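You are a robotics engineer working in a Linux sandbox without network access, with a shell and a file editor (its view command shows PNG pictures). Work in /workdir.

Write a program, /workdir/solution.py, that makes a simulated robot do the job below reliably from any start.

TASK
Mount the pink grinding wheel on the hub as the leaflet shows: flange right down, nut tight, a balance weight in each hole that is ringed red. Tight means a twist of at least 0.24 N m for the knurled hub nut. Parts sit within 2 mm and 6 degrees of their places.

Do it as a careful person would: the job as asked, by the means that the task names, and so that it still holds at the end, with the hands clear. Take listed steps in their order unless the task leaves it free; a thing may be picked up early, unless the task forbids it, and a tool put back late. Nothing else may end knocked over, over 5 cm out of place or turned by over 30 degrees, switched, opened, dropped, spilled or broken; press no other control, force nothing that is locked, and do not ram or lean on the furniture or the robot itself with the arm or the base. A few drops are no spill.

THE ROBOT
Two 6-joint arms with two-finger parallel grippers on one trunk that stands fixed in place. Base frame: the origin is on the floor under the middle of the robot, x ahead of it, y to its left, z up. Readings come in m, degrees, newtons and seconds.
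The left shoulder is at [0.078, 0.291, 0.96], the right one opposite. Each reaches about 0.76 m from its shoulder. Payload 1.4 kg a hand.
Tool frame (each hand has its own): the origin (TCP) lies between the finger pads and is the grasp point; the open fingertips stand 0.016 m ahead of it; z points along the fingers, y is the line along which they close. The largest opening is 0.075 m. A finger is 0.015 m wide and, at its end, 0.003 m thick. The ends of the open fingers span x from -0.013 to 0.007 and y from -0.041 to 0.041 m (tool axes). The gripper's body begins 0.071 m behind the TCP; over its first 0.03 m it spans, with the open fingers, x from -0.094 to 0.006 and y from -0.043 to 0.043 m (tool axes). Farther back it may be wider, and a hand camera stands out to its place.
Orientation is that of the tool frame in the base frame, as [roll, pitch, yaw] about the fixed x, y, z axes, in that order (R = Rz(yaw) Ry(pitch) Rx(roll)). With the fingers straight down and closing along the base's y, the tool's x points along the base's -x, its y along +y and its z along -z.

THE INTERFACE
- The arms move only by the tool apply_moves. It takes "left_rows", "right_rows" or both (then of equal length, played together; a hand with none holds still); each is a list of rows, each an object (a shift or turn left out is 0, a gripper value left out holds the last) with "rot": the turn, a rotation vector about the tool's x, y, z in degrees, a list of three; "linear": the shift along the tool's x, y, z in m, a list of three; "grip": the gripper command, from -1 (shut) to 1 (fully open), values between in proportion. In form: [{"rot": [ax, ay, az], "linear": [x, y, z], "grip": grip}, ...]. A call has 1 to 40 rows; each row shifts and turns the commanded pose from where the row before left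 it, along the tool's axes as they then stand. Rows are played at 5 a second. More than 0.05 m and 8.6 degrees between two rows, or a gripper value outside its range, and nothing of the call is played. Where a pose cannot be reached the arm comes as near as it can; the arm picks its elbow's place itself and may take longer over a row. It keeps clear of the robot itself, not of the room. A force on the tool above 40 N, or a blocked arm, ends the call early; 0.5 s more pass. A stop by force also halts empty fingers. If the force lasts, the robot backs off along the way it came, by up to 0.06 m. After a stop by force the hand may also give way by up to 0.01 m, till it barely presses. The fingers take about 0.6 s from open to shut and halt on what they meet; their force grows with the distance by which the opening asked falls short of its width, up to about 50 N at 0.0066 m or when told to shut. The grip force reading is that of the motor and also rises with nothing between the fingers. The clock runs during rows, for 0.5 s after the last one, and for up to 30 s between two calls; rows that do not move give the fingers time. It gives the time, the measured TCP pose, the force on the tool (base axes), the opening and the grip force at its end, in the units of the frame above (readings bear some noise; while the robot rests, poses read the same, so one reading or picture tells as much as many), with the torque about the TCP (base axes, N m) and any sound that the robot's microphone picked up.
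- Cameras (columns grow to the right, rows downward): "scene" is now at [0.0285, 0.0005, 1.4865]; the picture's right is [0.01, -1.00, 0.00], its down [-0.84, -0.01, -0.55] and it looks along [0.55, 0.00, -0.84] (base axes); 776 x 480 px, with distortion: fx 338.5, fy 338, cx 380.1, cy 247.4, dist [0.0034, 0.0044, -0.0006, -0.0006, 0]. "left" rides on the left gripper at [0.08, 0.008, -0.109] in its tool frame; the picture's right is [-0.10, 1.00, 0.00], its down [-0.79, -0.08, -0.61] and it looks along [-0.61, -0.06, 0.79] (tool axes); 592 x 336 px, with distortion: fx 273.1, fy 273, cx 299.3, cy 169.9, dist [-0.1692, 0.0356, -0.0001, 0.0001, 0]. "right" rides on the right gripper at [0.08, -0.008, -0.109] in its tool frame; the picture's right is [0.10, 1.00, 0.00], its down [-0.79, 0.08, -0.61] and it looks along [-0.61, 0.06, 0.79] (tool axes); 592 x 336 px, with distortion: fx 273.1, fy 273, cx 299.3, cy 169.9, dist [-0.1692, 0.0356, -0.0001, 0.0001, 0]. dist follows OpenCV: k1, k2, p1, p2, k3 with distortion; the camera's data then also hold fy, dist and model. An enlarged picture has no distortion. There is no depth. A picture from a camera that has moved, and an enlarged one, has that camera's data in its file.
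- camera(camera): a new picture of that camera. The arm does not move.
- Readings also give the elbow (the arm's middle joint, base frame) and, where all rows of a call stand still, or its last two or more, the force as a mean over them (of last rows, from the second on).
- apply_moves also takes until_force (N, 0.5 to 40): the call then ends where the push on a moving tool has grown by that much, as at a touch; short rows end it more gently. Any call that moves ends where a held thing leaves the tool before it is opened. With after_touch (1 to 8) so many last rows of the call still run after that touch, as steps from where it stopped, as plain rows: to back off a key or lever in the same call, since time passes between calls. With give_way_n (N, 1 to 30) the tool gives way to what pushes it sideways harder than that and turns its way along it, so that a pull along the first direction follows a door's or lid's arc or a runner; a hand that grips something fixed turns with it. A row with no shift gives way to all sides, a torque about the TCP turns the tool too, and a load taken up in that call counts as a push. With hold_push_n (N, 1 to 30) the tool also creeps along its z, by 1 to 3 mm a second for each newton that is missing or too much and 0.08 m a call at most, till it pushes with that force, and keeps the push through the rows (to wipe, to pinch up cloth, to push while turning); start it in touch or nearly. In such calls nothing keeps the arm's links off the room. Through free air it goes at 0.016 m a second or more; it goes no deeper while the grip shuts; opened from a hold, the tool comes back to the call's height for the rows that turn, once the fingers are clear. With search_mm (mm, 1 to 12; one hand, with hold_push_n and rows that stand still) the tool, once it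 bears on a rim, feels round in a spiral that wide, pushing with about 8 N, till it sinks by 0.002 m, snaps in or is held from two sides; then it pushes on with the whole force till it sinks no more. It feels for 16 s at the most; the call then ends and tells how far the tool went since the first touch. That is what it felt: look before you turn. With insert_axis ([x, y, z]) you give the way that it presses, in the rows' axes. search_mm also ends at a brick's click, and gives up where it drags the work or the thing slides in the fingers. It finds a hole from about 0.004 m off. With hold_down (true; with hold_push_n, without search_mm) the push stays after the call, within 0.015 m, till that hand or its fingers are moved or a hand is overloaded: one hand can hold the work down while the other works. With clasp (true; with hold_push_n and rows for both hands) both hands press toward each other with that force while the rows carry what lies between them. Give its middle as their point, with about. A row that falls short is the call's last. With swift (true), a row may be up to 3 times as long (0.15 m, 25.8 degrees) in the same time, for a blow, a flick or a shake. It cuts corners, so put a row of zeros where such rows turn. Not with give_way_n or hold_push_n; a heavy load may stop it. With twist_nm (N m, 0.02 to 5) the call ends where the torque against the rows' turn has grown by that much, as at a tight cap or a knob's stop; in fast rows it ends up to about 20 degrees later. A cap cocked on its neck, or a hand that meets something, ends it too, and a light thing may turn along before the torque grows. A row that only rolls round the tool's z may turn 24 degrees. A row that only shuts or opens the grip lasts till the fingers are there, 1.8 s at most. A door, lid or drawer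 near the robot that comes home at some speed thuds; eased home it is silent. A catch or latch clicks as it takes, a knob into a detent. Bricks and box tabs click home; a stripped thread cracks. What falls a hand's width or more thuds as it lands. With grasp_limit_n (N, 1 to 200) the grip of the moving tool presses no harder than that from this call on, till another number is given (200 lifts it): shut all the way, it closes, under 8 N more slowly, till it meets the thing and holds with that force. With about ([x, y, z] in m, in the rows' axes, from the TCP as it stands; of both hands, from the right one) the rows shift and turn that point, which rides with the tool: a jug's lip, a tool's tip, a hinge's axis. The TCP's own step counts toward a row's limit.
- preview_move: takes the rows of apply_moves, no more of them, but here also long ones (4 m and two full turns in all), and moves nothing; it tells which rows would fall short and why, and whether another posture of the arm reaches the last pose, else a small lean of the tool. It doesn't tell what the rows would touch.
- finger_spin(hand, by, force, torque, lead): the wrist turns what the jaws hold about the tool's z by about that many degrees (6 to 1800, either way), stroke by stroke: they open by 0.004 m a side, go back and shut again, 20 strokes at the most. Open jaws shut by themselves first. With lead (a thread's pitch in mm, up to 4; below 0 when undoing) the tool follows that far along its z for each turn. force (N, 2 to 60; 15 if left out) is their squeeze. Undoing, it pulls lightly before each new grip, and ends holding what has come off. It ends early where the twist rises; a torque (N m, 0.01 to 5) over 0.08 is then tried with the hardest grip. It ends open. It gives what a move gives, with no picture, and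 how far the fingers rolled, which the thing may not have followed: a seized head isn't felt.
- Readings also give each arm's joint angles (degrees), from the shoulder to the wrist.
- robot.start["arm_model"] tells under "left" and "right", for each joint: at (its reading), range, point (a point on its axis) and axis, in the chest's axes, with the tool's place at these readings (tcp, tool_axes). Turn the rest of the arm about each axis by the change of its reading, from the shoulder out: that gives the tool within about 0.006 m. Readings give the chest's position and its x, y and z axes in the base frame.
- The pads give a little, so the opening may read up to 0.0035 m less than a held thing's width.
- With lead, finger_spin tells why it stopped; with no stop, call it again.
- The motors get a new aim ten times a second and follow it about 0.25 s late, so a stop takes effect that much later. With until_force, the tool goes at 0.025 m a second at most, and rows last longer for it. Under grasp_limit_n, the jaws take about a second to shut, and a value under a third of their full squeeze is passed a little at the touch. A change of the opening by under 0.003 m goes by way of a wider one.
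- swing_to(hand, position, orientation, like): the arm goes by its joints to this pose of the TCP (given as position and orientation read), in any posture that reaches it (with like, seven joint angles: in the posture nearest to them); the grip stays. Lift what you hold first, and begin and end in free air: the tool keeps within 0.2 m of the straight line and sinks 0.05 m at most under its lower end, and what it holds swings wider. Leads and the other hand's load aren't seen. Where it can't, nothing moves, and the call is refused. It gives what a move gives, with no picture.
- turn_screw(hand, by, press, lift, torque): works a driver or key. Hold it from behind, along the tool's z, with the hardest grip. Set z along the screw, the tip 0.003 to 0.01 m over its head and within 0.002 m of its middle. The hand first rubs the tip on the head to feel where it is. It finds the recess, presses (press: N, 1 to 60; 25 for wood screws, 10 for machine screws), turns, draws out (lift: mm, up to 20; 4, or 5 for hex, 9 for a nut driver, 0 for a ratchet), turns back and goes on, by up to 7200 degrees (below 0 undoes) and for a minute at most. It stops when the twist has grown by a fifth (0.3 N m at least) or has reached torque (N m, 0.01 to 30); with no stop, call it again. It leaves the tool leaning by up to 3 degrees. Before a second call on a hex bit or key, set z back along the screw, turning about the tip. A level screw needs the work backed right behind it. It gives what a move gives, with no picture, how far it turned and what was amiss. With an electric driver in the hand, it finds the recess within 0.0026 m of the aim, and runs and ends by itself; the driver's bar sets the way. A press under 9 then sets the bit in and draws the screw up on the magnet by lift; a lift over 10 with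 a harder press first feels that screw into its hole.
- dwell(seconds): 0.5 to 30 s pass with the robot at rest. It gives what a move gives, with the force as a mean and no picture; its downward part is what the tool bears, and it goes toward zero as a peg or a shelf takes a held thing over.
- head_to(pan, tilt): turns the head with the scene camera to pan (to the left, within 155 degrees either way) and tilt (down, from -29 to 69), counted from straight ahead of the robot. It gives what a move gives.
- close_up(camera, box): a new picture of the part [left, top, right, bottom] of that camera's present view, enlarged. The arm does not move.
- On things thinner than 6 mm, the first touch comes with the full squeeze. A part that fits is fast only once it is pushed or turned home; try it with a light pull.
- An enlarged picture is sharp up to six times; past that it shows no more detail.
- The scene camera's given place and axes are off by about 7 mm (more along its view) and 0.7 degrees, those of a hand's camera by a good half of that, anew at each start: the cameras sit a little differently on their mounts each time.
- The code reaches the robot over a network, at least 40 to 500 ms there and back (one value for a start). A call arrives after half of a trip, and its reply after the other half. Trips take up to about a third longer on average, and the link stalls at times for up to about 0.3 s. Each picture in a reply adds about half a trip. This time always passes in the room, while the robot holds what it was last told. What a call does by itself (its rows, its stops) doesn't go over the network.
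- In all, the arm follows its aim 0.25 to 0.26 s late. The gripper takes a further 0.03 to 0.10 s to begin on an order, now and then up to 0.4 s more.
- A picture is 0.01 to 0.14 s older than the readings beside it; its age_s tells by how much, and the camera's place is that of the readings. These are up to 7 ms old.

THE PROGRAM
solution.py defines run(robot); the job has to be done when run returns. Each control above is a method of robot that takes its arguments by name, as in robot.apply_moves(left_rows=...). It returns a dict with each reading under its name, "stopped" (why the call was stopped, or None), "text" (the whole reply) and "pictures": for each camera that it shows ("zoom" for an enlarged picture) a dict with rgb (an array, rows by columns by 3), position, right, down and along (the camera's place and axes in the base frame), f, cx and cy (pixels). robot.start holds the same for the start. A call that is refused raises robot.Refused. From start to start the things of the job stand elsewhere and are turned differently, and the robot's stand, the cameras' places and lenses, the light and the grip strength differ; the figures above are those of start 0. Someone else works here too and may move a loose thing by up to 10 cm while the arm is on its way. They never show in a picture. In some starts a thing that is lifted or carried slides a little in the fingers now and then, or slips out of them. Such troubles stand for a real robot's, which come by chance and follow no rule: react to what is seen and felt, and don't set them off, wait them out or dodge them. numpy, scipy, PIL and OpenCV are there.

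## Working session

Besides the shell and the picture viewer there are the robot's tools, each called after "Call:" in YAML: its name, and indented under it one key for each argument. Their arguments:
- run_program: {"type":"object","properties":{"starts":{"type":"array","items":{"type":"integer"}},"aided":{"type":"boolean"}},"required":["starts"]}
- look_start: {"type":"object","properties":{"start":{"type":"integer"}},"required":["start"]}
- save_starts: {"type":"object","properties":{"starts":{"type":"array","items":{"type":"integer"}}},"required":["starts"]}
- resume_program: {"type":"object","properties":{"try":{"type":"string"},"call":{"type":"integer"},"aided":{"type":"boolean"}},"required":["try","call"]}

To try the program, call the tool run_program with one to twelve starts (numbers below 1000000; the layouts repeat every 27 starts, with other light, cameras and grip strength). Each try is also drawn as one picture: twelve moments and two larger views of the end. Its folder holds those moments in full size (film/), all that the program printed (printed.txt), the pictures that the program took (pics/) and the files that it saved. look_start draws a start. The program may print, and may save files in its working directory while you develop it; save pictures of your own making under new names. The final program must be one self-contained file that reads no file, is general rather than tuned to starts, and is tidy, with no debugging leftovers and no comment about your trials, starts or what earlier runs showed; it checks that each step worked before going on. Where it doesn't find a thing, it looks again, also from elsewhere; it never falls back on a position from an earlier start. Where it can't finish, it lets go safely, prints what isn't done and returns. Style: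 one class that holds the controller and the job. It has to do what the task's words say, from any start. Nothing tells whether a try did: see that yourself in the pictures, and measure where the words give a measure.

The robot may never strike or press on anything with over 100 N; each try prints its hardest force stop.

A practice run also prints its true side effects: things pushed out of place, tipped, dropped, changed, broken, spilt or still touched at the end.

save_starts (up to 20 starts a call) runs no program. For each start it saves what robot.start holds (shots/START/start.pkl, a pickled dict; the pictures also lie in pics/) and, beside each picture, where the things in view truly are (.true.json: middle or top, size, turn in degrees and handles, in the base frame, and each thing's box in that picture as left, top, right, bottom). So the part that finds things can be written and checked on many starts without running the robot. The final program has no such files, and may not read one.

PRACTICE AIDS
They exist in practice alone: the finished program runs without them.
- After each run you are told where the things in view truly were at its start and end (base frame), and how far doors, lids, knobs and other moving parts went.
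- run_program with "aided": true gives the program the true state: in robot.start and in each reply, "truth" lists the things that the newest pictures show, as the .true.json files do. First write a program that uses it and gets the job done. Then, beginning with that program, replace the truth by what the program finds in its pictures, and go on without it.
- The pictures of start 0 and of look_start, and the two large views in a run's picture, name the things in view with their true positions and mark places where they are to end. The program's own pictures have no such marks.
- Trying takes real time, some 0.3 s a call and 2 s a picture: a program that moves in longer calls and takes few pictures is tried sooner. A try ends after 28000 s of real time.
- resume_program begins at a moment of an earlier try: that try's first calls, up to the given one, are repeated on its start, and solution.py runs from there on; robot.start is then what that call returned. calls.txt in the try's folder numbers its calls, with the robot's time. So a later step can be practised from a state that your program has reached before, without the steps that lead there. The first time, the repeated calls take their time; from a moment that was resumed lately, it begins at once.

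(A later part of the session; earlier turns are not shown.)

```bash
cd /workdir && cat tools/dev.py tools/build.sh tools/e_two.py tools/lg.sh tools/ed.py tools/plan_test.py tools/lib.py; ls runs data data/*
```

```text
# ======== dev hooks
import pickle,time,traceback,os
np.set_printoptions(precision=2,suppress=True,linewidth=200)
_LOG=[None];_N=[0];_M=[None];_FITS=[]
def log(*a):
    if _LOG[0] is None: _LOG[0]=open('log.txt','w')
    print(f'[{_N[0]} t{_M[0].state["t"] if _M[0] else 0}]',*a,file=_LOG[0],flush=True)
def mm(step): return np.r_[step[:3]*1000,np.degrees(step[3:])].round(1)
class _Count:
    def __init__(s,r): s.r=r;s.start=r.start;s.Refused=r.Refused
    def __getattr__(s,n):
        def f(**k):
            _N[0]+=1
            r=getattr(s.r,n)(**k)
            extra=[l for l in r.get('text','').split('\n') if l and not l.startswith(('t:','stops so','left_','right_','chest','head pan','left joints','right joints'))]
            if extra and n not in('close_up','camera'): log('TEXT',n,extra)
            if r.get('truth'): s.truth=r['truth']
            return r
        return f
_init=WheelMounter.__init__
def _i(self,robot):
    _LOG[0]=None;_N[0]=0;_init(self,_Count(robot));_M[0]=self
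WheelMounter.__init__=_i
_locate=locate
def locate(views,body,guesses,span,prior,others=()):
    r=_locate(views,body,guesses,span,prior,others)
    nm=([k for k,v in _M[0].shapes.items() if v is body]+['x'])[0].split()[-1]
    log('  fit',nm,'q %.2f'%r[1],'d',mm(gap(guesses[0],r[0])),'at',(r[0][:3,3]*1000).round(1),'tilt %.1f'%tilt(r[0]))
    ims=[]
    for v in views:
        im=v['rgb'][...,::-1].copy()
        for P,c in((guesses[0],(255,0,255)),(r[0],(0,255,0))):
            for u,w in outline(v,body,P,others)[1][::(3 if c[0] else 1)]:
                if 0<=u<im.shape[1]-1 and 0<=w<im.shape[0]-1: im[int(w):int(w)+2,int(u):int(u)+2]=c
        ims.append(cv2.resize(im,(592,336)) if len(views)>1 else im)
    cv2.imwrite('fit%04d_%s.jpg'%(_N[0],nm),np.hstack(ims))
    if KEEP: pickle.dump(([{k:x for k,x in v.items() if k not in('toned','edges')} for v in views],body,guesses,span,prior,others),open('fit%04d_%s.pkl'%(_N[0],nm),'wb'))
    return r
KEEP=False
def _wrap(name,after=None,before=None):
    f=getattr(WheelMounter,name,None)
    if f is None: return
    def g(self,*a,**k):
        b=before(self,*a,**k) if before else None
        r=f(self,*a,**k)
        if after: after(self,r,b,*a,**k)
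        return r
    setattr(WheelMounter,name,g)
_wrap('tap',lambda s,r,b,arm,step:log('    tap',step,'got',s.joints(arm)-b),lambda s,arm,step:s.joints(arm))
_wrap('follow',lambda s,r,b,arm,path,*a,**k:log('    follow',arm.name[0],len(np.atleast_2d(path)),s.joints(arm).round(0),'err',s.joints(arm)-np.atleast_2d(path)[-1],'bias',arm.bias.round(1),'lag',arm.lag.round(1)))
_wrap('settle',lambda s,r,b,arm,goal,*a,**k:log('  settle',_N[0]-b,'calls, left',mm(gap(s.tool(arm)@arm.hold,goal))),lambda *a,**k:_N[0])
_wrap('sight',lambda s,r,b,arm,*a:log('  SIGHT from seat',mm(gap(s.seat(arm.held),r))[:3],'axis',np.degrees(r[:2,2]*np.sign(r[2,2])).round(1),'yaw %.1f'%heading(inv(s.seat(arm.held))@r)))
_wrap('dip',lambda s,r,b,arm,d:log('    dip',d,'got',s.joints(arm)-b,'lead',arm.command-s.joints(arm)-s.sag(arm,s.joints(arm))),lambda s,arm,d:s.joints(arm))
_wrap('work_in',lambda s,r,b,arm,d:log('    work_in got',s.joints(arm)-b,'lead',arm.command-s.joints(arm)-s.sag(arm,s.joints(arm))),lambda s,arm,d:s.joints(arm))
_wrap('seated',lambda s,r,b,n:log('SEATED',n,r))
_wrap('grip',lambda s,r,b,arm,*a,**k:log('  grip',a,s.opening(arm),s.state[arm.name+'_grasp_force']))
_wrap('reconcile',lambda s,r,b,arm,*a:log('  reconcile',arm.zero,arm.offset[:3,3]*1000,'res',[mm(gap(s.tool(arm,q)@x,p)) for q,x,p in arm.sightings]))
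for _n in('survey','calibrate','pick','place','mount','screw','recover','restage','verify'):
    _wrap(_n,None,lambda s,*a,_n=_n,**k:log(_n.upper(),[getattr(x,'name',x) for x in a if not isinstance(x,np.ndarray)]))
def checkpoint(m,tag):
    pickle.dump({k:v for k,v in m.__dict__.items() if k not in('robot','state')},open(f'cp_{tag}.pkl','wb'));log('CHECKPOINT',tag)
def restore(robot,path,n=0):
    m=WheelMounter.__new__(WheelMounter);m.__dict__=pickle.load(open(path,'rb'));m.robot=_Count(robot);m.state=robot.start;_M[0]=m;_N[0]=n;return m
def truth(m,cam='scene',names=('wheel','flange','nut','weight')):
    r=m.robot.camera(camera=cam);t=r.get('truth') or []
    t=t['things'] if isinstance(t,dict) else t
    for x in t:
        if x['name'].split()[-1] in names: log('TRUTH',x['name'],x['centre'],'yaw',x['yaw'],'tilt',x['tilt'])
#!/bin/bash
# build.sh            -> final solution.py
# build.sh dev [e.py] -> with logging hooks (and an experiment's run())
cd /workdir
if [ "$1" = dev ]; then cat src/*.py tools/dev.py $2 > solution.py; else cat src/*.py > solution.py; fi
python3 -c "import ast;ast.parse(open('solution.py').read())"

def run(robot):
    m=WheelMounter(robot);m.survey()
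    for a in m.arms:
        m.calibrate(a);m.park(a)
    checkpoint(m,'cal')
    for n in PARTS[:2]:
        c,a,G,E=m.plan(n,m.poses[n],m.seat(n),n=='flange');log('PLAN',c,a.name,180-tilt(G))
        m.pick(a,n,G);checkpoint(m,'held'+n)
        m.place(a,E);truth(m,a.name,[n])
        m.release(a);truth(m,a.name,[n])
        m.park(a)
        if not m.seated(n): return
        m.poses[n]=m.seat(n);m.mounted.append(n);m.survey();checkpoint(m,n)
#!/bin/bash
# lg.sh RUN START FROM_PATTERN [exclude regex] : log from first match on
sed -n "/$3/,\$p" /workdir/runs/$1_start$2/log.txt | grep -Ev "${4:-^$}" | sed 's/  */ /g; s/\[ /[/g; s/ \]/]/g' | cut -c1-${W:-150}
def sub(f,a,b,n=1):
    f='/workdir/src/'+f if '/' not in f else f
    s=open(f).read();assert s.count(a)>=1,(f,a);open(f,'w').write(s.replace(a,b) if n==0 else s.replace(a,b,n))
def between(f,a,b,new):
    f='/workdir/src/'+f if '/' not in f else f
    s=open(f).read();i=s.index(a);j=s.index(b,i) if b else len(s);open(f,'w').write(s[:i]+new+s[j:])
exec(open('/workdir/tools/lib.py').read())
sys.path.insert(0,'/workdir/tools');from lay import layout
def make(s):
    L=layout(s);m=WheelMounter(SimpleNamespace(start=pickle.load(open(f'/workdir/shots/{s}/start.pkl','rb'))));m.bench=.74
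    at=lambda c:shift(c[0],c[1],.74)
    m.poses={'hub':at(L['hub'])@turn('z',L['block_yaw']-90),'wheel':shift(*L['wheel'])@turn('z',L['wheel_yaw']+90)@turn('y',90),'flange':at(L['flange'])@turn('z',L['flange_yaw']-90),'nut':at(L['nut'])}
    for n,w in zip(PARTS[3:],L['weights']): m.poses[n]=at(w)
    m.clutter=[(x,y,.028,.784) for x,y,_ in carry(m.poses['wheel'],[(0,y,0) for y in(-.05,-.017,.017,.05)])]+[(L['block'][0],L['block'][1]+d,.026,.762) for d in(-.025,0,.025)]
    x0=max(L['hub'][0]+.13,L['flange'][0]+.08,L['wheel'][0]+.1)
    m.clutter+=[(x0+.025+h/3,L['hub'][1]+y,.03,.78+h) for y in np.arange(-.2,.3,.04) for h in(0,.08,.16,.24)]
    m.ringed=[FLANGE_HOLES[3],FLANGE_HOLES[6]]
    return m
if __name__=='__main__':
  for s in range(27):
    try: m=make(s)
    except KeyError as e: print(s,'missing',e);continue
    out=[]
    for n in PARTS:
        if n not in m.poses: continue
        c,a,G,E=m.plan(n,m.poses[n],m.seat(n),n=='flange')
        q1,q2=m.joints_for(a,m.poses[n]@G),m.joints_for(a,E@G)
        out.append('%s %s c%-5.3g m%3d/%3d '%(kind(n)[:2],a.name[0],c,margin(q1),margin(q2))+(str(q2[3:].astype(int)) if n=='wheel' else 'l%d'%(180-tilt(G))))
        m.poses[n]=m.seat(n)
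    print(s,' | '.join(out))
import glob,pickle,sys
exec(''.join(open(f).read() for f in sorted(glob.glob('/workdir/src/*.py'))))
np.set_printoptions(precision=2,suppress=True,linewidth=170)
def mkview(p,frame=np.eye(4)):
    v=dict(p);T=np.eye(4);T[:3]=np.c_[p['right'],p['down'],p['along'],p['position']];v['pose']=frame@T;return v
def overlay(view,items,sc=2):
    im=cv2.resize(view['rgb'][...,::-1],None,fx=sc,fy=sc,interpolation=cv2.INTER_CUBIC)
    for body,pose,others,col in items:
        for u,v in outline(view,body,pose,others)[1]:
            if abs(u)<1e4 and abs(v)<1e4: cv2.circle(im,(int((u+.5)*sc),int((v+.5)*sc)),1,col,-1)
    return im
data/geo.pkl

data:
004_start7
007_start7
009_start7
cp
geo.pkl
over

data/004_start7:
calls.txt
film.png
pics
printed.txt
solution.py

data/007_start7:
calls.txt
film.png
log.pkl
pics
printed.txt
solution.py

data/009_start7:
calls.txt
film
film.png
log.pkl
pics
printed.txt
solution.py

data/cp:
s0_cal.pkl
s3_held.pkl
s4_flange.pkl
s9_cal.pkl

data/over:
1.pkl
12.pkl
2.pkl
20.pkl
21.pkl
23.pkl
3.pkl
4.pkl
5.pkl
6.pkl
8.pkl
9.pkl

runs:
004_start7
005_start7
006_start7
007_start7
008_start2
008_start20
008_start7
009_start7
010_start0
011_start1
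011_start12
011_start2
011_start20
011_start21
011_start23
011_start3
011_start4
011_start5
011_start6
011_start8
011_start9
012_start0
012_start23
013_start0
014_start0
015_start0
015_start23
016_start0
016_start9
017_start0
017_start9
018_start0
018_start9
019_start0
019_start4
020_start4
021_start0
021_start9
022_start9
023_start4
023_start9
024_start3
024_start4
025_start3
026_start3
```

View /workdir/runs/024_start4/film.png

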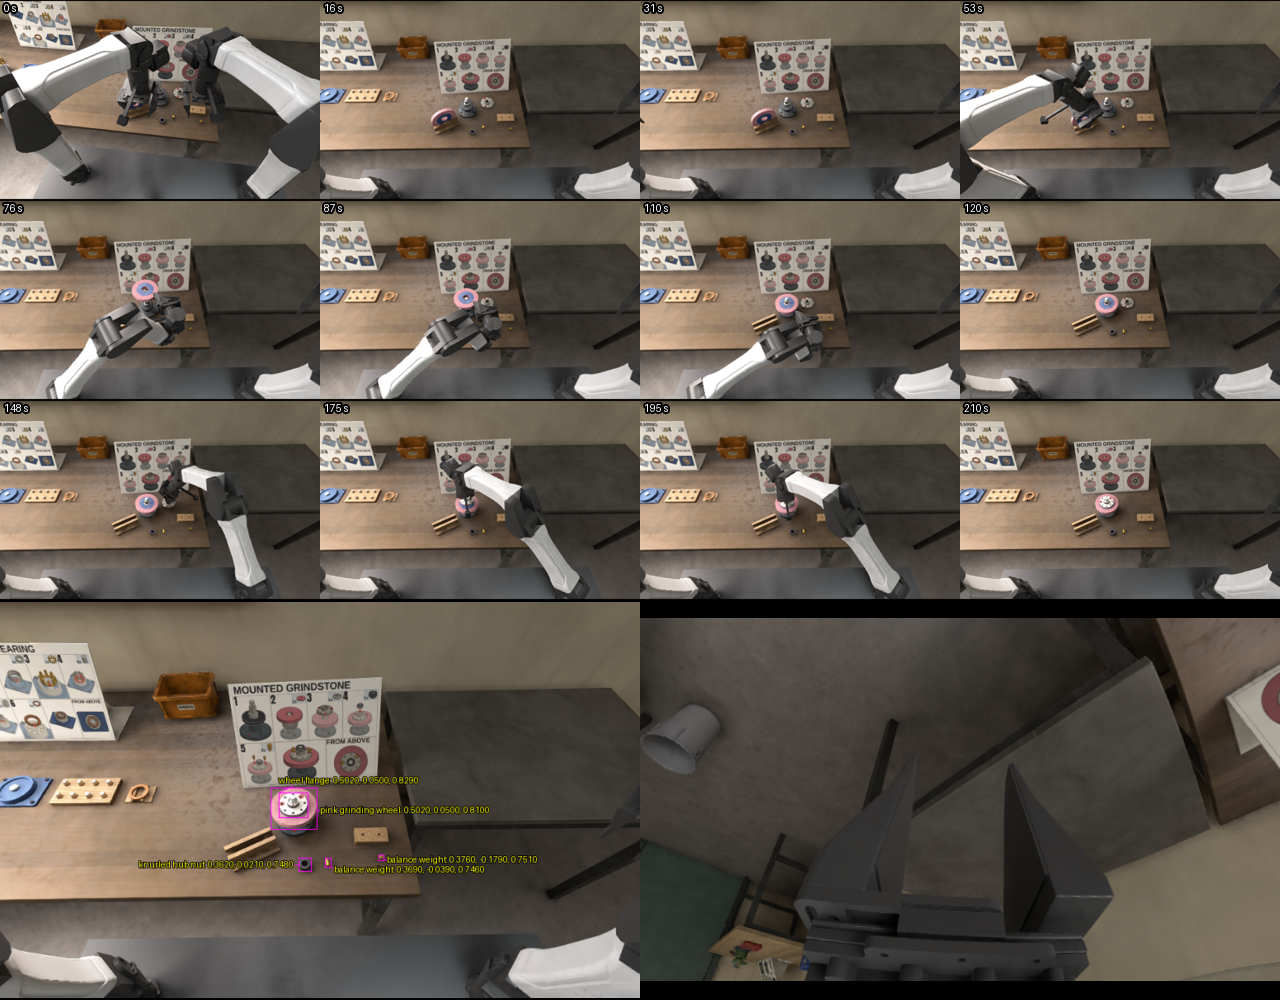

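```bash
cd /workdir && W=170 tools/lg.sh 024 4 SURVEY | head -220 | cut -c1-170; cat runs/024_start4/printed.txt | head -30
```

```text
[0 t0.0] SURVEY []
[1 t4.4] follow l 1 [50. -5. 84. 80. -0. 0.] err [0.22 -0.21 -1.08 -0.12 -0.04 0.26] sag [-0.1 0.1 0.4 0. 0. -0.1] lag [0.4 1.1 0.4 1.1 1.3 1.]
[2 t8.7] follow r 1 [-50. -5. 85. 80. -1. 0.] err [0.28 -0.02 0.2 -0.29 -0.75 0.19] sag [-0.1 0. -0.1 0.1 0.3 -0.1] lag [0.6 1.2 0.9 1.1 0.9 1.2]
[6 t10.0] fit hub q 0.20 d [2. 13.3 -33.1 0.8 -0.2 1.] at [436.5 199.4 716.9] tilt 0.9
[7 t10.0] fit hub q 0.75 d [18.6 3.3 -6.7 -0.3 -0.2 0.6] at [498.7 53.8 743.3] tilt 0.4
[8 t10.0] fit wheel q 0.82 d [13.9 -15.5 -1.7 -0. 0.1 28.2] at [410.6 167.8 815.6] tilt 90.1
[8 t10.0] fit wheel q 0.24 d [14.7 -14.7 48.8 -1.1 2.7 -2.] at [411.4 168.6 800.1] tilt 2.9
[9 t10.0] fit flange q 0.82 d [-26.4 -14.5 -2.7 -0.5 -0.2 24.3] at [550.5 -61.9 740.6] tilt 0.5
[10 t10.0] fit nut q 0.20 d [17.6 17.5 0.9 0.1 0.3 -0.5] at [924.4 487.1 744.2] tilt 0.3
[11 t10.0] fit nut q 0.27 d [19. -5.8 -0. -0. 0.5 -1.3] at [930.6 427. 743.3] tilt 0.5
[12 t10.0] fit nut q 0.17 d [17.6 7.3 0.4 -0. -0.2 -0.3] at [922. 514.1 743.7] tilt 0.2
[13 t10.0] fit nut q 0.78 d [4.3 -2.2 -5.4 0.1 0.3 0.4] at [361. 23.4 737.9] tilt 0.3
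[14 t10.0] fit weight q 0.71 d [1.9 0. -0.3 -0.1 -0.9 0.2] at [384.3 -33.5 743.] tilt 0.9
[14 t10.0] fit weight q 0.29 d [3.4 -2.9 0. -0. 0. 9.1] at [371.8 -36.4 749.3] tilt 90.0
[15 t10.0] fit weight q 0.74 d [1.5 0.1 -1.3 -0.5 -0.7 -0.1] at [376.5 -177.7 742.] tilt 0.8
[15 t10.0] fit weight q 0.35 d [4.5 5.6 -0.4 0. 0.2 -26.5] at [365.5 -172.1 748.9] tilt 90.2
[15 t10.0] CALIBRATE ['left']
[16 t16.1] grip (0.075,) 0.0751 0.1
[17 t21.0] follow l 2 [-40. 15. 101. 40. -17. -31.] err [-0.38 0.27 0.76 -0.11 -0.41 -0.36] sag [0.1 -0. 0.3 0.1 0.2 0.] lag [0.2 1. 0.7 1.1 1.1 0.8]
[18 t21.0] fit x q 0.68 d [0.2 -3.2 2.4 0. 0.1 0.] at [384.9 61. 932.2] tilt 150.6
[19 t21.0] fit hub q 0.82 d [9.7 -14.6 0.7 -2.7 -0.6 1.4] at [508.4 39.3 744.] tilt 3.1
[20 t21.0] fit hub q 0.83 d [-0.1 0.3 0.4 0.1 -0.2 0.1] at [508.3 39.5 744.5] tilt 3.0
[20 t21.0] reconcile [-0.49 0.18 0.57 0.99 -0.87 1.49] [-0.64 4.34 6.24] res [array([-0. , 0.1, 0.1, 0.1, 0. , -0.1])]
[21 t25.3] follow l 2 [-23. 26. 78. 59. 10. 30.] err [-0.14 -0.79 1.24 -0.34 -0.3 -0.36] sag [0.1 0.2 -0.1 0.2 0.3 0.2] lag [0.3 1.4 1.4 1.3 1.3 1.]
[22 t25.3] fit hub q 0.78 d [-3.5 -2.6 -3.3 0.4 0.4 -0.1] at [495.3 51.3 740.] tilt 0.2
[23 t25.3] fit hub q 0.79 d [-0.1 0.3 0.4 -0.1 0. 0.1] at [495.2 51.6 740.4] tilt 0.2
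[23 t25.3] reconcile [0.26 0.37 0.29 0.7 -0.44 2.19] [-3.89 3.99 6.83] res [array([-1.2, -0.9, -1. , 0.3, 0.1, -0.1]), array([1.1, 1. , 1.1, 0.1, -0. , 0.1])]
[24 t30.8] follow l 1 [50. -5. 85. 80. 0. -0.] err [-0.24 -0.16 0.46 0.3 0.1 -0.15] sag [0.2 0.3 -0.3 0.1 0.3 0.2] lag [0.4 1.3 1.1 1.1 1.3 0.9]
[24 t30.8] CALIBRATE ['right']
[25 t31.8] grip (0.075,) 0.0751 0.0
[26 t37.2] follow r 1 [34. 44. 48. 69. -9. -30.] err [0.53 0.15 -0.73 -0.45 0.84 -0.28] sag [-0.3 -0.1 0.2 0.2 0.1 0.] lag [0.4 1.1 0.5 0.8 1.4 1.]
[27 t37.2] fit x q 0.78 d [-0.4 -2.2 -3.1 0. 0.1 -0.] at [464.5 -22.6 952.3] tilt 159.5
[28 t37.2] fit hub q 0.55 d [49. 49.1 14.6 6.6 -10.5 4.7] at [547.7 103. 757.9] tilt 12.4
[29 t37.2] fit hub q 0.52 d [-2.4 -1.7 8.5 -0.6 0.4 -2.9] at [545.3 101.3 766.5] tilt 11.8
[29 t37.2] reconcile [-0.96 1.97 3.3 5.59 -0.58 1.] [10.88 -1.53 30.26] res [array([0.2, -0. , 0.5, -0.3, 0.6, 0.])]
[30 t41.3] follow r 1 [51. 19. 103. 25. 22. 29.] err [-0.78 0.68 -0.78 0.55 -0.37 -0.29] sag [-0.1 -0.3 0.5 0.1 0.2 0.1] lag [0.8 1.5 0.9 1.1 1.6 1.2]
[31 t41.3] fit hub q 0.80 d [-10.2 -13.3 14.8 -0. -0.6 -4.8] at [488.5 40.6 758.1] tilt 0.9
[32 t41.3] fit hub q 0.73 d [0.1 0.6 0.2 0.4 -0.2 0.1] at [488.6 41.2 758.3] tilt 1.0
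[32 t41.3] reconcile [0.07 0.9 -0.08 10.45 -1.5 -0.01] [30.36 -4.62 2.88] res [array([-1.1, -4.8, 4.5, -0.9, -0. , -2.1]), array([1.6, 4.7, -4.4, -0.1, -0. , 2.4])]
[33 t47.5] follow r 1 [-50. -6. 86. 80. 1. 1.] err [0.44 -1.02 1.08 -0.26 0.66 0.51] sag [-0.3 -0. 0.1 0.2 -0. -0.1] lag [1. 0.9 1.5 1.3 1.9 1.5]
[33 t47.5] CHECKPOINT cal
[33 t47.5] PLAN 7.423997865157033 left 90.0
[33 t47.5] PICK ['left', 'wheel']
[34 t48.7] grip (0.075,) 0.0751 0.0
[35 t53.5] follow l 1 [-30. 1. 110. 49. 13. 28.] err [-0.16 0.54 -0.11 0.36 0.27 0.14] sag [0.3 0.1 -0.2 -0. 0.2 0.2] lag [0.3 1. 1.2 1.3 1.2 0.8]
[36 t53.5] fit wheel q 0.88 d [-2.3 -1.3 1.5 -0.1 0.2 -0.1] at [408.4 166.5 817.2] tilt 90.4
[37 t55.1] grip (0.04,) 0.04 0.0
[38 t58.4] follow l 3 [-18. 15. 104. 42. 16. 40.] err [0.05 -0.17 -0.16 -0.08 -0.04 -0.01] sag [0.2 0.1 -0.2 0. 0.2 0.2] lag [0.3 1.1 1.1 1.2 1.2 0.8]
[38 t58.4] settle 0 calls, left [-1.4 0. -1.9 0.1 0.4 -0.1]
[39 t60.7] follow l 1 [-19. 19. 107. 36. 16. 39.] err [0.63 -0.12 0.05 -0.09 0.36 0.38] sag [0. 0.1 -0.2 0. 0.1 0.] lag [0.6 1.2 1.1 1.2 1.2 1.]
[40 t62.2] tap [-0.54 0.25 0. 0. 0. 0.] got [-0.38 0.18 -0.13 0.1 -0.13 0.01]
[40 t62.2] settle 1 calls, left [-0.8 -1.3 -1. 0.1 0.1 0.2]
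[41 t63.5] grip (0,) 0.0159 50.8
[42 t66.0] follow l 2 [-19. 18. 99. 48. 16. 39.] err [-0.05 1.82 1.01 0.16 -0.05 -0.09] sag [0. -1.5 -1.1 -0.1 0.1 0.] lag [0.6 1.3 1.1 1.2 1.2 1.]
[43 t68.1] follow l 1 [-19. 16. 98. 48. 16. 39.] err [0.15 0.08 -0.21 0.05 0.12 -0.03] sag [0. -1.5 -0.9 -0.1 0.1 0.] lag [0.6 1.3 1.1 1.2 1.2 1.]
[43 t68.1] CHECKPOINT heldwheel
[43 t68.1] PLACE ['left']
[44 t75.9] follow l 3 [-57. 50. 106. -67. -73. 86.] err [-0.4 -0.55 -0.29 0.55 -1.06 -1.13] sag [0.4 -1. -0.6 -0.6 1.2 1.1] lag [0.6 1.4 1.1 1.2 1.2 1.]
[45 t78.2] follow l 2 [-56. 57. 104. -71. -70. 87.] err [0.43 -0.19 -0.05 1.58 1.11 -0.68] sag [0. -0.9 -0.6 -2.1 0.3 1.8] lag [0.5 1.4 1.1 1.2 1. 1.1]
[46 t78.2] fit hub q 0.80 d [-2.5 2.4 -0.6 -1. 0.1 0.] at [496.2 56.3 742.7] tilt 1.3
[47 t78.2] fit wheel q 0.78 d [-2.3 6.1 -0.2 0.2 1. 0.] at [502.9 54.6 887.5] tilt 1.9
[47 t78.2] SIGHT from seat [4.4 0.4 74.2] axis [1.4 -1.3] yaw -143.2
[48 t78.2] fit hub q 0.79 d [-0. -0. 0.1 -0. 0. -0.2] at [498.7 53.8 743.4] tilt 0.4
[49 t78.2] fit wheel q 0.77 d [-0. 0. 0.2 -0. 0. 0.] at [502.9 54.6 887.5] tilt 1.9
[49 t78.2] SIGHT from seat [4.4 0.3 74.2] axis [1.4 -1.3] yaw -143.0
[50 t81.5] follow l 1 [-57. 60. 104. -75. -71. 87.] err [0.02 0. 0.13 -0.07 -0.02 0.1] sag [0. -0.9 -0.6 -2.1 0.3 1.8] lag [0.5 1.4 1.1 1.2 1. 1.1]
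[51 t81.5] fit hub q 0.75 d [-0.8 -0.6 0.1 -0. -0.1 -0.] at [498. 53.2 743.4] tilt 0.4
[52 t81.5] fit wheel q 0.76 d [0. 0. -0.2 -0. -0.1 0.] at [499.4 55.7 872.] tilt 0.5
[52 t81.5] SIGHT from seat [0.9 1.4 58.7] axis [0.5 -0.2] yaw -143.4
[53 t83.7] tap [-0.2 0. 0. -0.45 0.05 0.] got [-0.25 -0.1 0.06 -0.85 0.05 -0.07]
[54 t83.7] fit hub q 0.76 d [0.4 0.5 0.2 0.1 0.1 0.] at [499.1 54.4 743.5] tilt 0.3
[55 t83.7] fit wheel q 0.75 d [-0. -0. 0.3 0.1 0.2 -0.] at [497.9 53.1 873.6] tilt 0.6
[55 t83.7] SIGHT from seat [-0.6 -1.1 60.3] axis [0.1 0.6] yaw -143.8
[55 t83.7] settle 8 calls, left [1.1 0.4 -1.5 0.3 -0.3 1.3]
[56 t86.9] dip 0.012 got [-0.04 1.46 0.03 -0.01 -0.1 -0.09] lead [0.29 1.54 -0.08 0.86 0.06 0.16]
[57 t86.9] fit hub q 0.74 d [-0.6 0.6 -0.9 0.1 -0. -0.] at [498.2 54.5 742.4] tilt 0.3
[58 t86.9] fit wheel q 0.74 d [0. -0.1 -0.1 0.1 -0.1 -0.] at [496.7 55. 863.4] tilt 1.0
[58 t86.9] SIGHT from seat [-1.8 0.8 50.1] axis [0.8 -0.5] yaw -143.7
[59 t86.9] fit hub q 0.75 d [0. -0.1 0. -0. 0.1 0.1] at [498.8 53.8 743.3] tilt 0.4
[60 t86.9] fit wheel q 0.74 d [0.2 0. -0.1 -0. 0. 0.] at [496.8 55.1 863.3] tilt 0.9
[60 t86.9] SIGHT from seat [-1.7 0.8 50.] axis [0.8 -0.5] yaw -143.8
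[61 t90.5] follow l 1 [-57. 68. 101. -80. -71. 87.] err [0.01 0.12 0.05 -0.8 -0.05 0.03] sag [0. -1. -0.7 -1.3 0.3 1.8] lag [0.5 1.4 1.1 1.2 1. 1.1]
[62 t90.5] fit hub q 0.70 d [-0.3 0.3 1.1 -0.2 0.3 -0.1] at [498.4 54.2 744.4] tilt 0.6
[63 t90.5] fit wheel q 0.72 d [-0.1 0.1 0.3 -0.1 0.3 0.] at [497.3 54.1 831.] tilt 0.4
[63 t90.5] SIGHT from seat [-1.2 -0.1 17.7] axis [0.2 0.3] yaw -143.6
[64 t92.7] tap [0.13 0. 0. -0.27 0.49 0.] got [0.08 -0.01 -0.08 0.12 0.51 -0.03]
[65 t92.7] fit hub q 0.70 d [0.2 -1.1 0.1 0. -0.1 -0.1] at [499. 52.8 743.4] tilt 0.4
[66 t92.7] fit wheel q 0.72 d [-0.1 -0. 0. -0. -0.2 0.] at [498.9 53.8 831.1] tilt 0.4
[66 t92.7] SIGHT from seat [0.4 -0.4 17.8] axis [0.2 0.4] yaw -143.9
[66 t92.7] settle 8 calls, left [0.2 -0.5 0.7 0.1 -0.4 1.4]
[67 t95.9] dip 0.012 got [-0.04 0.83 0.08 -0.02 0. -0.03] lead [-0.04 2.17 0. -0.1 -0.52 0.06]
[68 t95.9] fit hub q 0.69 d [-1.2 0.4 -0.9 0. 0.7 -0.1] at [497.5 54.3 742.4] tilt 0.6
[69 t95.9] fit wheel q 0.70 d [0.4 -0. -0.1 -0. 0.6 0.] at [498. 55.1 825.6] tilt 0.6
[69 t95.9] SIGHT from seat [-0.5 0.9 12.3] axis [0.5 -0.3] yaw -143.8
[70 t103.3] work_in got [0.13 4.25 -4.85 -2.02 -1.76 2.1] lead [-0.2 0.23 0.41 0.27 0.36 -1.19]
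[71 t103.3] fit hub q 0.72 d [1.4 0.8 0.2 -0.1 -0.4 0.3] at [500.1 54.6 743.5] tilt 0.7
[72 t103.3] fit wheel q 0.75 d [0.6 0. -0.7 0.1 -0.2 -0.] at [499.3 54.2 813.2] tilt 0.4
[72 t103.3] SIGHT from seat [0.8 -0.1 -0.] axis [-0.2 -0.3] yaw -142.2
[73 t103.3] TRUTH pink grinding wheel [0.502, 0.05, 0.811] yaw -49.0 tilt 179
[76 t108.0] grip (0.04,) 0.04 0.0
[77 t110.3] follow l 1 [-61. 73. 99. -85. -76. 89.] err [-0.07 0.23 0.47 -0.16 0.57 -0.2] sag [0. -0.1 -0.2 0.1 -0.2 0.1] lag [0.5 1.5 0.9 1.1 1.3 1.1]
[78 t110.3] TRUTH pink grinding wheel [0.502, 0.05, 0.81] yaw -49.0 tilt 180
[79 t118.6] follow l 2 [50. -5. 85. 80. -0. 0.] err [0.3 -0.39 -0.29 0.08 -0.29 0.06] sag [-0.1 0. -0.1 0. -0.1 0.1] lag [0.3 1.3 0.8 1.1 1.4 1.2]
[80 t118.6] fit wheel q 0.80 d [1.2 0. -1. -0. 0.8 -0.] at [499.7 54.3 812.3] tilt 0.7
[80 t118.6] SEATED wheel True
[80 t118.6] SURVEY []
[84 t120.2] fit flange q 0.81 d [-25.9 -14. -3.2 -0.6 -0.3 24.3] at [550.8 -61.9 740.1] tilt 0.6
[85 t120.2] fit nut q 0.80 d [-0.4 0.9 -5.3 -0. 0.3 0.7] at [361. 23.3 738.] tilt 0.3
[86 t120.2] fit weight q 0.74 d [1.7 -1.3 -1. -0.5 -0.7 0.1] at [376.4 -177.6 742.3] tilt 0.8
[86 t120.2] fit weight q 0.36 d [4.8 4.1 -0.5 0. 0.3 -26.4] at [365.5 -172.2 748.8] tilt 90.3
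[87 t120.2] fit weight q 0.17 d [-13.5 -11.1 -0.5 0.1 0.1 -0.] at [927.4 496.6 742.8] tilt 0.2
[87 t120.2] fit weight q 0.38 d [22.1 -10.8 0.2 0.1 -0.1 95.9] at [949.1 496.9 749.5] tilt 89.9
[88 t120.2] fit weight q 0.25 d [10.5 -1.9 0.2 0.1 0.1 -0.1] at [951.4 536. 743.5] tilt 0.1
[88 t120.2] fit weight q 0.34 d [20.3 18.2 0.4 -0. -0. -47.9] at [947.2 556.1 749.7] tilt 90.0
[89 t120.2] fit weight q 0.38 d [-0.4 -1.9 -0.1 0.4 0.3 -0.1] at [792.1 149.7 743.2] tilt 0.5
[89 t120.2] fit weight q 0.41 d [17.3 -15. 1.1 -0. 0. 97.1] at [795.7 136.6 750.4] tilt 90.0
[90 t120.2] fit weight q 0.35 d [-1.5 1.4 0.2 -0.3 -0.2 -0.2] at [356.1 -37.6 743.5] tilt 0.3
[90 t120.2] fit weight q 0.76 d [35.1 4.4 -3.1 -1.5 -0.1 -169.3] at [378.7 -34.6 746.2] tilt 89.0
[90 t120.2] CHECKPOINT wheel
[90 t120.2] PLAN 2.218151889552727 right 30.0
[90 t120.2] PICK ['right', 'flange']
[91 t125.0] grip (0.075,) 0.0751 0.1
[92 t130.8] follow r 1 [23. 44. 79. 23. -20. -43.] err [0.37 -0.73 -0.42 0.72 -0.81 -0.5] sag [-0.4 0.3 0.2 -0.1 0.2 0.1] lag [0.8 1.3 1.3 1.6 1.5 1.2]
[93 t130.8] fit flange q 0.74 d [-9. 1.3 5.8 0.3 1.1 -1.9] at [541.8 -60.6 745.9] tilt 0.8
[94 t132.5] grip (0.052,) 0.0522 0.0
[95 t134.7] follow r 1 [23. 44. 85. 18. -19. -42.] err [-0.03 0.1 0.66 0.05 0.53 0.25] sag [-0.4 0.3 -0. -0.1 -0. -0.] lag [0.8 1.3 0.9 1.6 1.2 1.1]
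[96 t134.7] fit flange q 0.81 d [-2.1 -0.8 -1.2 -0.2 1.4 -2.1] at [548.8 -62.7 738.9] tilt 1.3
[97 t136.5] tap [0. -0.31 0. -0.38 -0.59 0.] got [-0.16 0.04 -0.05 -0.35 -0.62 -0.13]
[98 t136.5] fit flange q 0.83 d [0.1 -0.2 0.1 -0.1 1.5 -1.9] at [551. -62.2 740.2] tilt 1.3
[98 t136.5] settle 3 calls, left [0.1 1.3 2.7 0.1 -0.5 0.3]
[99 t139.2] follow r 1 [24. 49. 83. 14. -18. -41.] err [-0.27 -0.31 0.35 -0.39 0.08 0.02] sag [-0.4 0.3 -0.2 0. -0. -0.] lag [0.9 1.4 1.1 1.5 1.2 1.1]
[100 t139.2] fit flange q 0.83 d [0. 1.4 -0.5 -0.2 1.4 -2.] at [550.9 -60.6 739.6] tilt 1.3
[101 t141.5] follow r 1 [24. 50. 83. 14. -20. -41.] err [-0.14 -0.02 0.1 0.06 0.06 -0.12] sag [-0.4 0.3 -0.2 0. -0.1 -0.] lag [0.9 1.4 1.1 1.5 1.2 1.1]
[102 t141.5] fit flange q 0.84 d [0.2 -0.8 0. -0.1 1.4 -1.9] at [551. -62.7 740.1] tilt 1.2
[103 t143.3] tap [0. 0. 0. -0.14 -0.25 0.] got [0.04 0.02 -0.12 -0.1 -0.21 0.08]
[104 t143.3] fit flange q 0.86 d [0. 0.5 0.3 -0.1 1.4 -2.] at [550.9 -61.4 740.4] tilt 1.2
[104 t143.3] settle 5 calls, left [-0.3 0.2 0.1 -1.4 -0.1 -0.2]
[105 t145.0] grip (0,) 0.0323 50.9
[106 t147.7] follow r 2 [24. 47. 80. 24. -20. -41.] err [-0.24 2.67 0.65 0.79 -0.08 -0.18] sag [-0.4 -0.8 -0.3 -0.3 -0.1 -0.] lag [0.9 2.7 1.4 1.1 1.2 1.1]
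[106 t147.7] CHECKPOINT heldflange
[106 t147.7] PLACE ['right']
[107 t155.9] follow r 3 [46. 50. 43. 55. 23. 41.] err [-0.22 2.26 -1.19 1.54 -0.62 0.06] sag [-0.3 -1.5 0. -0.8 0.1 -0.] lag [1.1 1.5 0.8 0.3 1.5 1.]
[108 t158.4] follow r 1 [46. 47. 57. 44. 23. 41.] err [-0.22 1.06 0.69 1.17 -0.33 0.04] sag [-0.3 -1.9 -0.3 -1.2 0.1 -0.] lag [1.1 2. 0.4 0.9 1.6 1.]
[109 t158.4] fit x q 0.82 d [11.3 -5.1 4. -0.4 -0.9 0.] at [510. 48.7 747.3] tilt 1.3
[110 t158.4] fit flange q 0.87 d [0.1 0.3 0.1 1.2 0.4 -2.] at [481.6 50.9 862.3] tilt 3.4
[110 t158.4] SIGHT from seat [-16.8 -3.4 41.] axis [3.4 0.5] yaw -2.1
[111 t158.4] fit x q 0.77 d [-0.1 -0. 0.1 -0. -0. 0.] at [498.6 53.8 743.4] tilt 0.4
[112 t158.4] fit flange q 0.87 d [-0.1 0. 0. 0. 0. 0.] at [481.7 50.9 862.3] tilt 3.4
[112 t158.4] SIGHT from seat [-16.8 -3.4 41.] axis [3.4 0.4] yaw -2.1
[113 t162.0] follow r 1 [46. 47. 57. 42. 25. 39.] err [0.06 0.11 -0.12 1.14 -0.28 0.16] sag [-0.3 -1.9 -0.3 -1.5 0.2 -0.1] lag [1.1 2. 0.4 1.3 1.7 1.1]
[114 t162.0] fit x q 0.74 d [-2.4 1.7 -1. 0.4 1.2 -0.] at [496.3 55.6 742.3] tilt 1.0
[115 t162.0] fit flange q 0.87 d [0. -0. -0. -0. -0. -0.] at [493.7 52.2 866.7] tilt 1.7
[115 t162.0] SIGHT from seat [-4.7 -2.1 45.4] axis [-0.7 1.6] yaw -0.6
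[116 t164.6] follow r 1 [46. 47. 57. 41. 25. 39.] err [-0.05 -0.37 0.3 0.6 -0.05 0.02] sag [-0.3 -1.9 -0.3 -1.6 0.2 -0.1] lag [1.1 2. 0.4 1.5 1.7 1.1]
[117 t164.6] fit x q 0.75 d [-0.3 0.1 -0.6 0.1 0.1 -0.] at [498.5 54. 742.7] tilt 0.3
[118 t164.6] fit flange q 0.87 d [0. 0. -0. -0. -0. -0.] at [494.9 53. 865.3] tilt 1.7
[118 t164.6] SIGHT from seat [-3.5 -1.3 44.] axis [-1. 1.5] yaw -0.6
[119 t166.8] tap [0. 0.27 0. -0.84 0.2 0.] got [-0. 0.12 -0.35 -1.11 0.1 -0.02]
[120 t166.8] fit x q 0.77 d [-0.5 0.6 0.4 0. 0.1 -0.] at [498.2 54.5 743.7] tilt 0.3
[121 t166.8] fit flange q 0.91 d [-0. 0. 0. -0. 0. -0.] at [499.8 56.8 867.2] tilt 2.1
[121 t166.8] SIGHT from seat [1.4 2.5 45.9] axis [-2. 0.6] yaw -0.7
[122 t169.0] tap [0. 0.27 0. 0.54 -0.07 0.] got [0.02 0.17 0.04 1.25 -0.3 0.02]
[123 t169.0] fit x q 0.76 d [0.8 -0.5 0.3 -0.1 -0.1 0.] at [499.5 53.4 743.6] tilt 0.5
[124 t169.0] fit flange q 0.87 d [0. -0. -0. 0. -0. 0.] at [494.4 53.6 863.4] tilt 1.5
[124 t169.0] SIGHT from seat [-4.1 -0.7 42.1] axis [-0.7 1.4] yaw -0.5
[125 t171.3] tap [0. 0. 0. -0.78 0.43 0.] got [0.01 -0.08 0.18 -0.92 0.44 -0.06]
[126 t171.3] fit x q 0.76 d [-0.6 0.1 -0.3 -0. 0. -0.] at [498.2 54. 743.] tilt 0.4
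[127 t171.3] fit flange q 0.88 d [-0. 0. 0. -0. 0. 0.] at [498.1 54.8 864.9] tilt 1.9
[127 t171.3] SIGHT from seat [-0.4 0.5 43.6] axis [-1.6 1.1] yaw -0.6
[127 t171.3] settle 17 calls, left [-0.2 0. -0.8 0.8 1.4 0.6]
[128 t175.1] dip 0.012 got [-0.14 1.22 0.72 -0.21 -0.38 0.07] lead [0.13 2.14 -0.9 1.12 -0.06 -0.]
[129 t175.1] fit x q 0.78 d [-0.9 -0.4 -2. 0.1 0.3 -0.] at [497.9 53.4 741.3] tilt 0.2
[130 t175.1] fit flange q 0.87 d [-0. -0. 0. -0. -0. -0.] at [495.3 52.2 851.8] tilt 2.2
[130 t175.1] SIGHT from seat [-3.2 -2.1 30.5] axis [-0.5 2.2] yaw -0.7
[131 t175.1] fit x q 0.79 d [-0.2 -0. 0. -0.1 0.1 -0.] at [498.5 53.8 743.3] tilt 0.4
[132 t175.1] fit flange q 0.87 d [-0. 0. -0. 0. 0. 0.] at [495.3 52.1 851.8] tilt 2.2
[132 t175.1] SIGHT from seat [-3.1 -2.2 30.5] axis [-0.6 2.1] yaw -0.7
[133 t178.4] follow r 1 [46. 50. 57. 40. 25. 39.] err [0.03 0.34 -0.58 0.94 0.31 0.07] sag [-0.3 -2. -0.3 -1.8 0.2 -0.1] lag [1.1 1.9 0.4 1.9 1.7 1.1]
[134 t178.4] fit x q 0.71 d [2.4 0.1 2.4 -0.1 -1.1 0.] at [501.1 53.9 745.7] tilt 1.4
[135 t178.4] fit flange q 0.88 d [-0.1 -0. 0. -0. 0.1 -0.] at [497.1 53.1 842.9] tilt 2.4
[135 t178.4] SIGHT from seat [-1.4 -1.2 21.6] axis [0.5 2.3] yaw -0.8
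[136 t180.6] tap [0. -0.3 0. -0.46 0. 0.] got [0.02 -0.06 -0.09 -0.51 -0.21 -0.02]
[137 t180.6] fit x q 0.76 d [-2. 1.1 -0.3 0.1 1.1 -0.] at [496.7 54.9 743.] tilt 0.9
[138 t180.6] fit flange q 0.88 d [0. -0. 0. -0. -0. -0.] at [498.6 54.9 844.7] tilt 2.1
[138 t180.6] SIGHT from seat [0.1 0.6 23.4] axis [-0.9 1.9] yaw -0.8
[138 t180.6] settle 8 calls, left [0.2 0. 1.1 1.5 0.8 0.8]
[139 t184.2] dip 0.012 got [0.01 0.68 0.45 -0.35 -0.13 0.11] lead [-0.02 2.55 -0.35 0.86 0.34 -0.09]
[140 t184.2] fit x q 0.70 d [0.2 -0.2 -2.5 -0. -0.8 0.] at [498.9 53.6 740.8] tilt 1.0
[141 t184.2] fit flange q 0.90 d [-0.1 0. 0. 0. 0.1 0.] at [498.1 54.1 838.9] tilt 2.3
[141 t184.2] SIGHT from seat [-0.4 -0.2 17.6] axis [0.5 2.2] yaw -0.8
[142 t191.6] work_in got [-0.42 -1.62 6.66 -7. -1.36 -0.46] lead [0.02 -0.03 1.68 -1.86 0.14 -0.36]
[143 t191.6] fit x q 0.79 d [-0.1 0.8 2.2 0. 0.5 -0.2] at [498.7 54.6 745.5] tilt 0.4
[144 t191.6] fit flange q 0.91 d [-0.1 -0. 0. -0. -0. -0.1] at [497.8 54.4 821.8] tilt 0.6
[144 t191.6] SIGHT from seat [-0.7 0.1 0.5] axis [-0.5 0.3] yaw -0.2
[145 t191.6] TRUTH wheel flange [0.502, 0.05, 0.829] yaw -88.0 tilt 0
[148 t196.7] grip (0.046,) 0.0468 0.1
[149 t199.0] follow r 1 [48. 45. 65. 37. 24. 40.] err [0.26 0.4 -0.46 0.63 0.7 0.12] sag [-0.1 -0.2 0.2 -0.3 -0.3 -0.1] lag [0.9 2.1 0.6 1.6 1.3 1.1]
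[150 t199.0] TRUTH wheel flange [0.502, 0.05, 0.829] yaw -88.0 tilt 0
[151 t205.6] follow r 2 [-51. -6. 85. 80. -0. 0.] err [-0.56 -1.44 0.41 -0.07 -0.23 0.44] sag [0.1 0.3 0.1 -0.2 -0.2 -0.2] lag [0.7 1.3 0.4 1.6 1.2 1.3]
[152 t205.6] fit flange q 0.74 d [4.8 0.7 -5.7 -0.3 0.3 1.9] at [503.2 55. 815.6] tilt 0.6
[152 t205.6] SEATED flange True
[152 t205.6] SURVEY []
[156 t207.1] fit nut q 0.79 d [0.9 -1.3 -5.5 0.1 0.3 0.2] at [361.1 23.4 737.8] tilt 0.3
[157 t207.1] fit weight q 0.74 d [0.6 -0.1 -1. -0.5 -0.7 -0.1] at [376.5 -177.7 742.3] tilt 0.9
[157 t207.1] fit weight q 0.35 d [3.4 5.3 -0.1 0. 0.2 -25.9] at [365.3 -172.3 749.2] tilt 90.2
[158 t207.1] fit weight q 0.22 d [-13.6 -15.2 -0.7 0.2 0.2 0.1] at [927.4 490.9 742.6] tilt 0.3
[158 t207.1] fit weight q 0.39 d [21.9 -6.7 0.3 0.1 -0.1 96.5] at [948.9 499.4 749.6] tilt 89.9
[159 t207.1] fit weight q 0.20 d [14.7 0.5 0.3 -0. -0. 0.] at [955.6 538.4 743.6] tilt 0.0
[159 t207.1] fit weight q 0.33 d [29.6 -2.2 -0.4 -0.1 0.1 104.6] at [956.6 535.7 748.9] tilt 90.1
[160 t207.1] fit weight q 0.34 d [-1. -0.5 0.3 -0.8 0.3 -1.6] at [355.4 -39.6 743.6] tilt 0.8
[160 t207.1] fit weight q 0.76 d [36.4 4.4 -3. -0.9 -0.1 -169.3] at [378.8 -34.6 746.3] tilt 89.4
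[160 t207.1] CHECKPOINT flange
```

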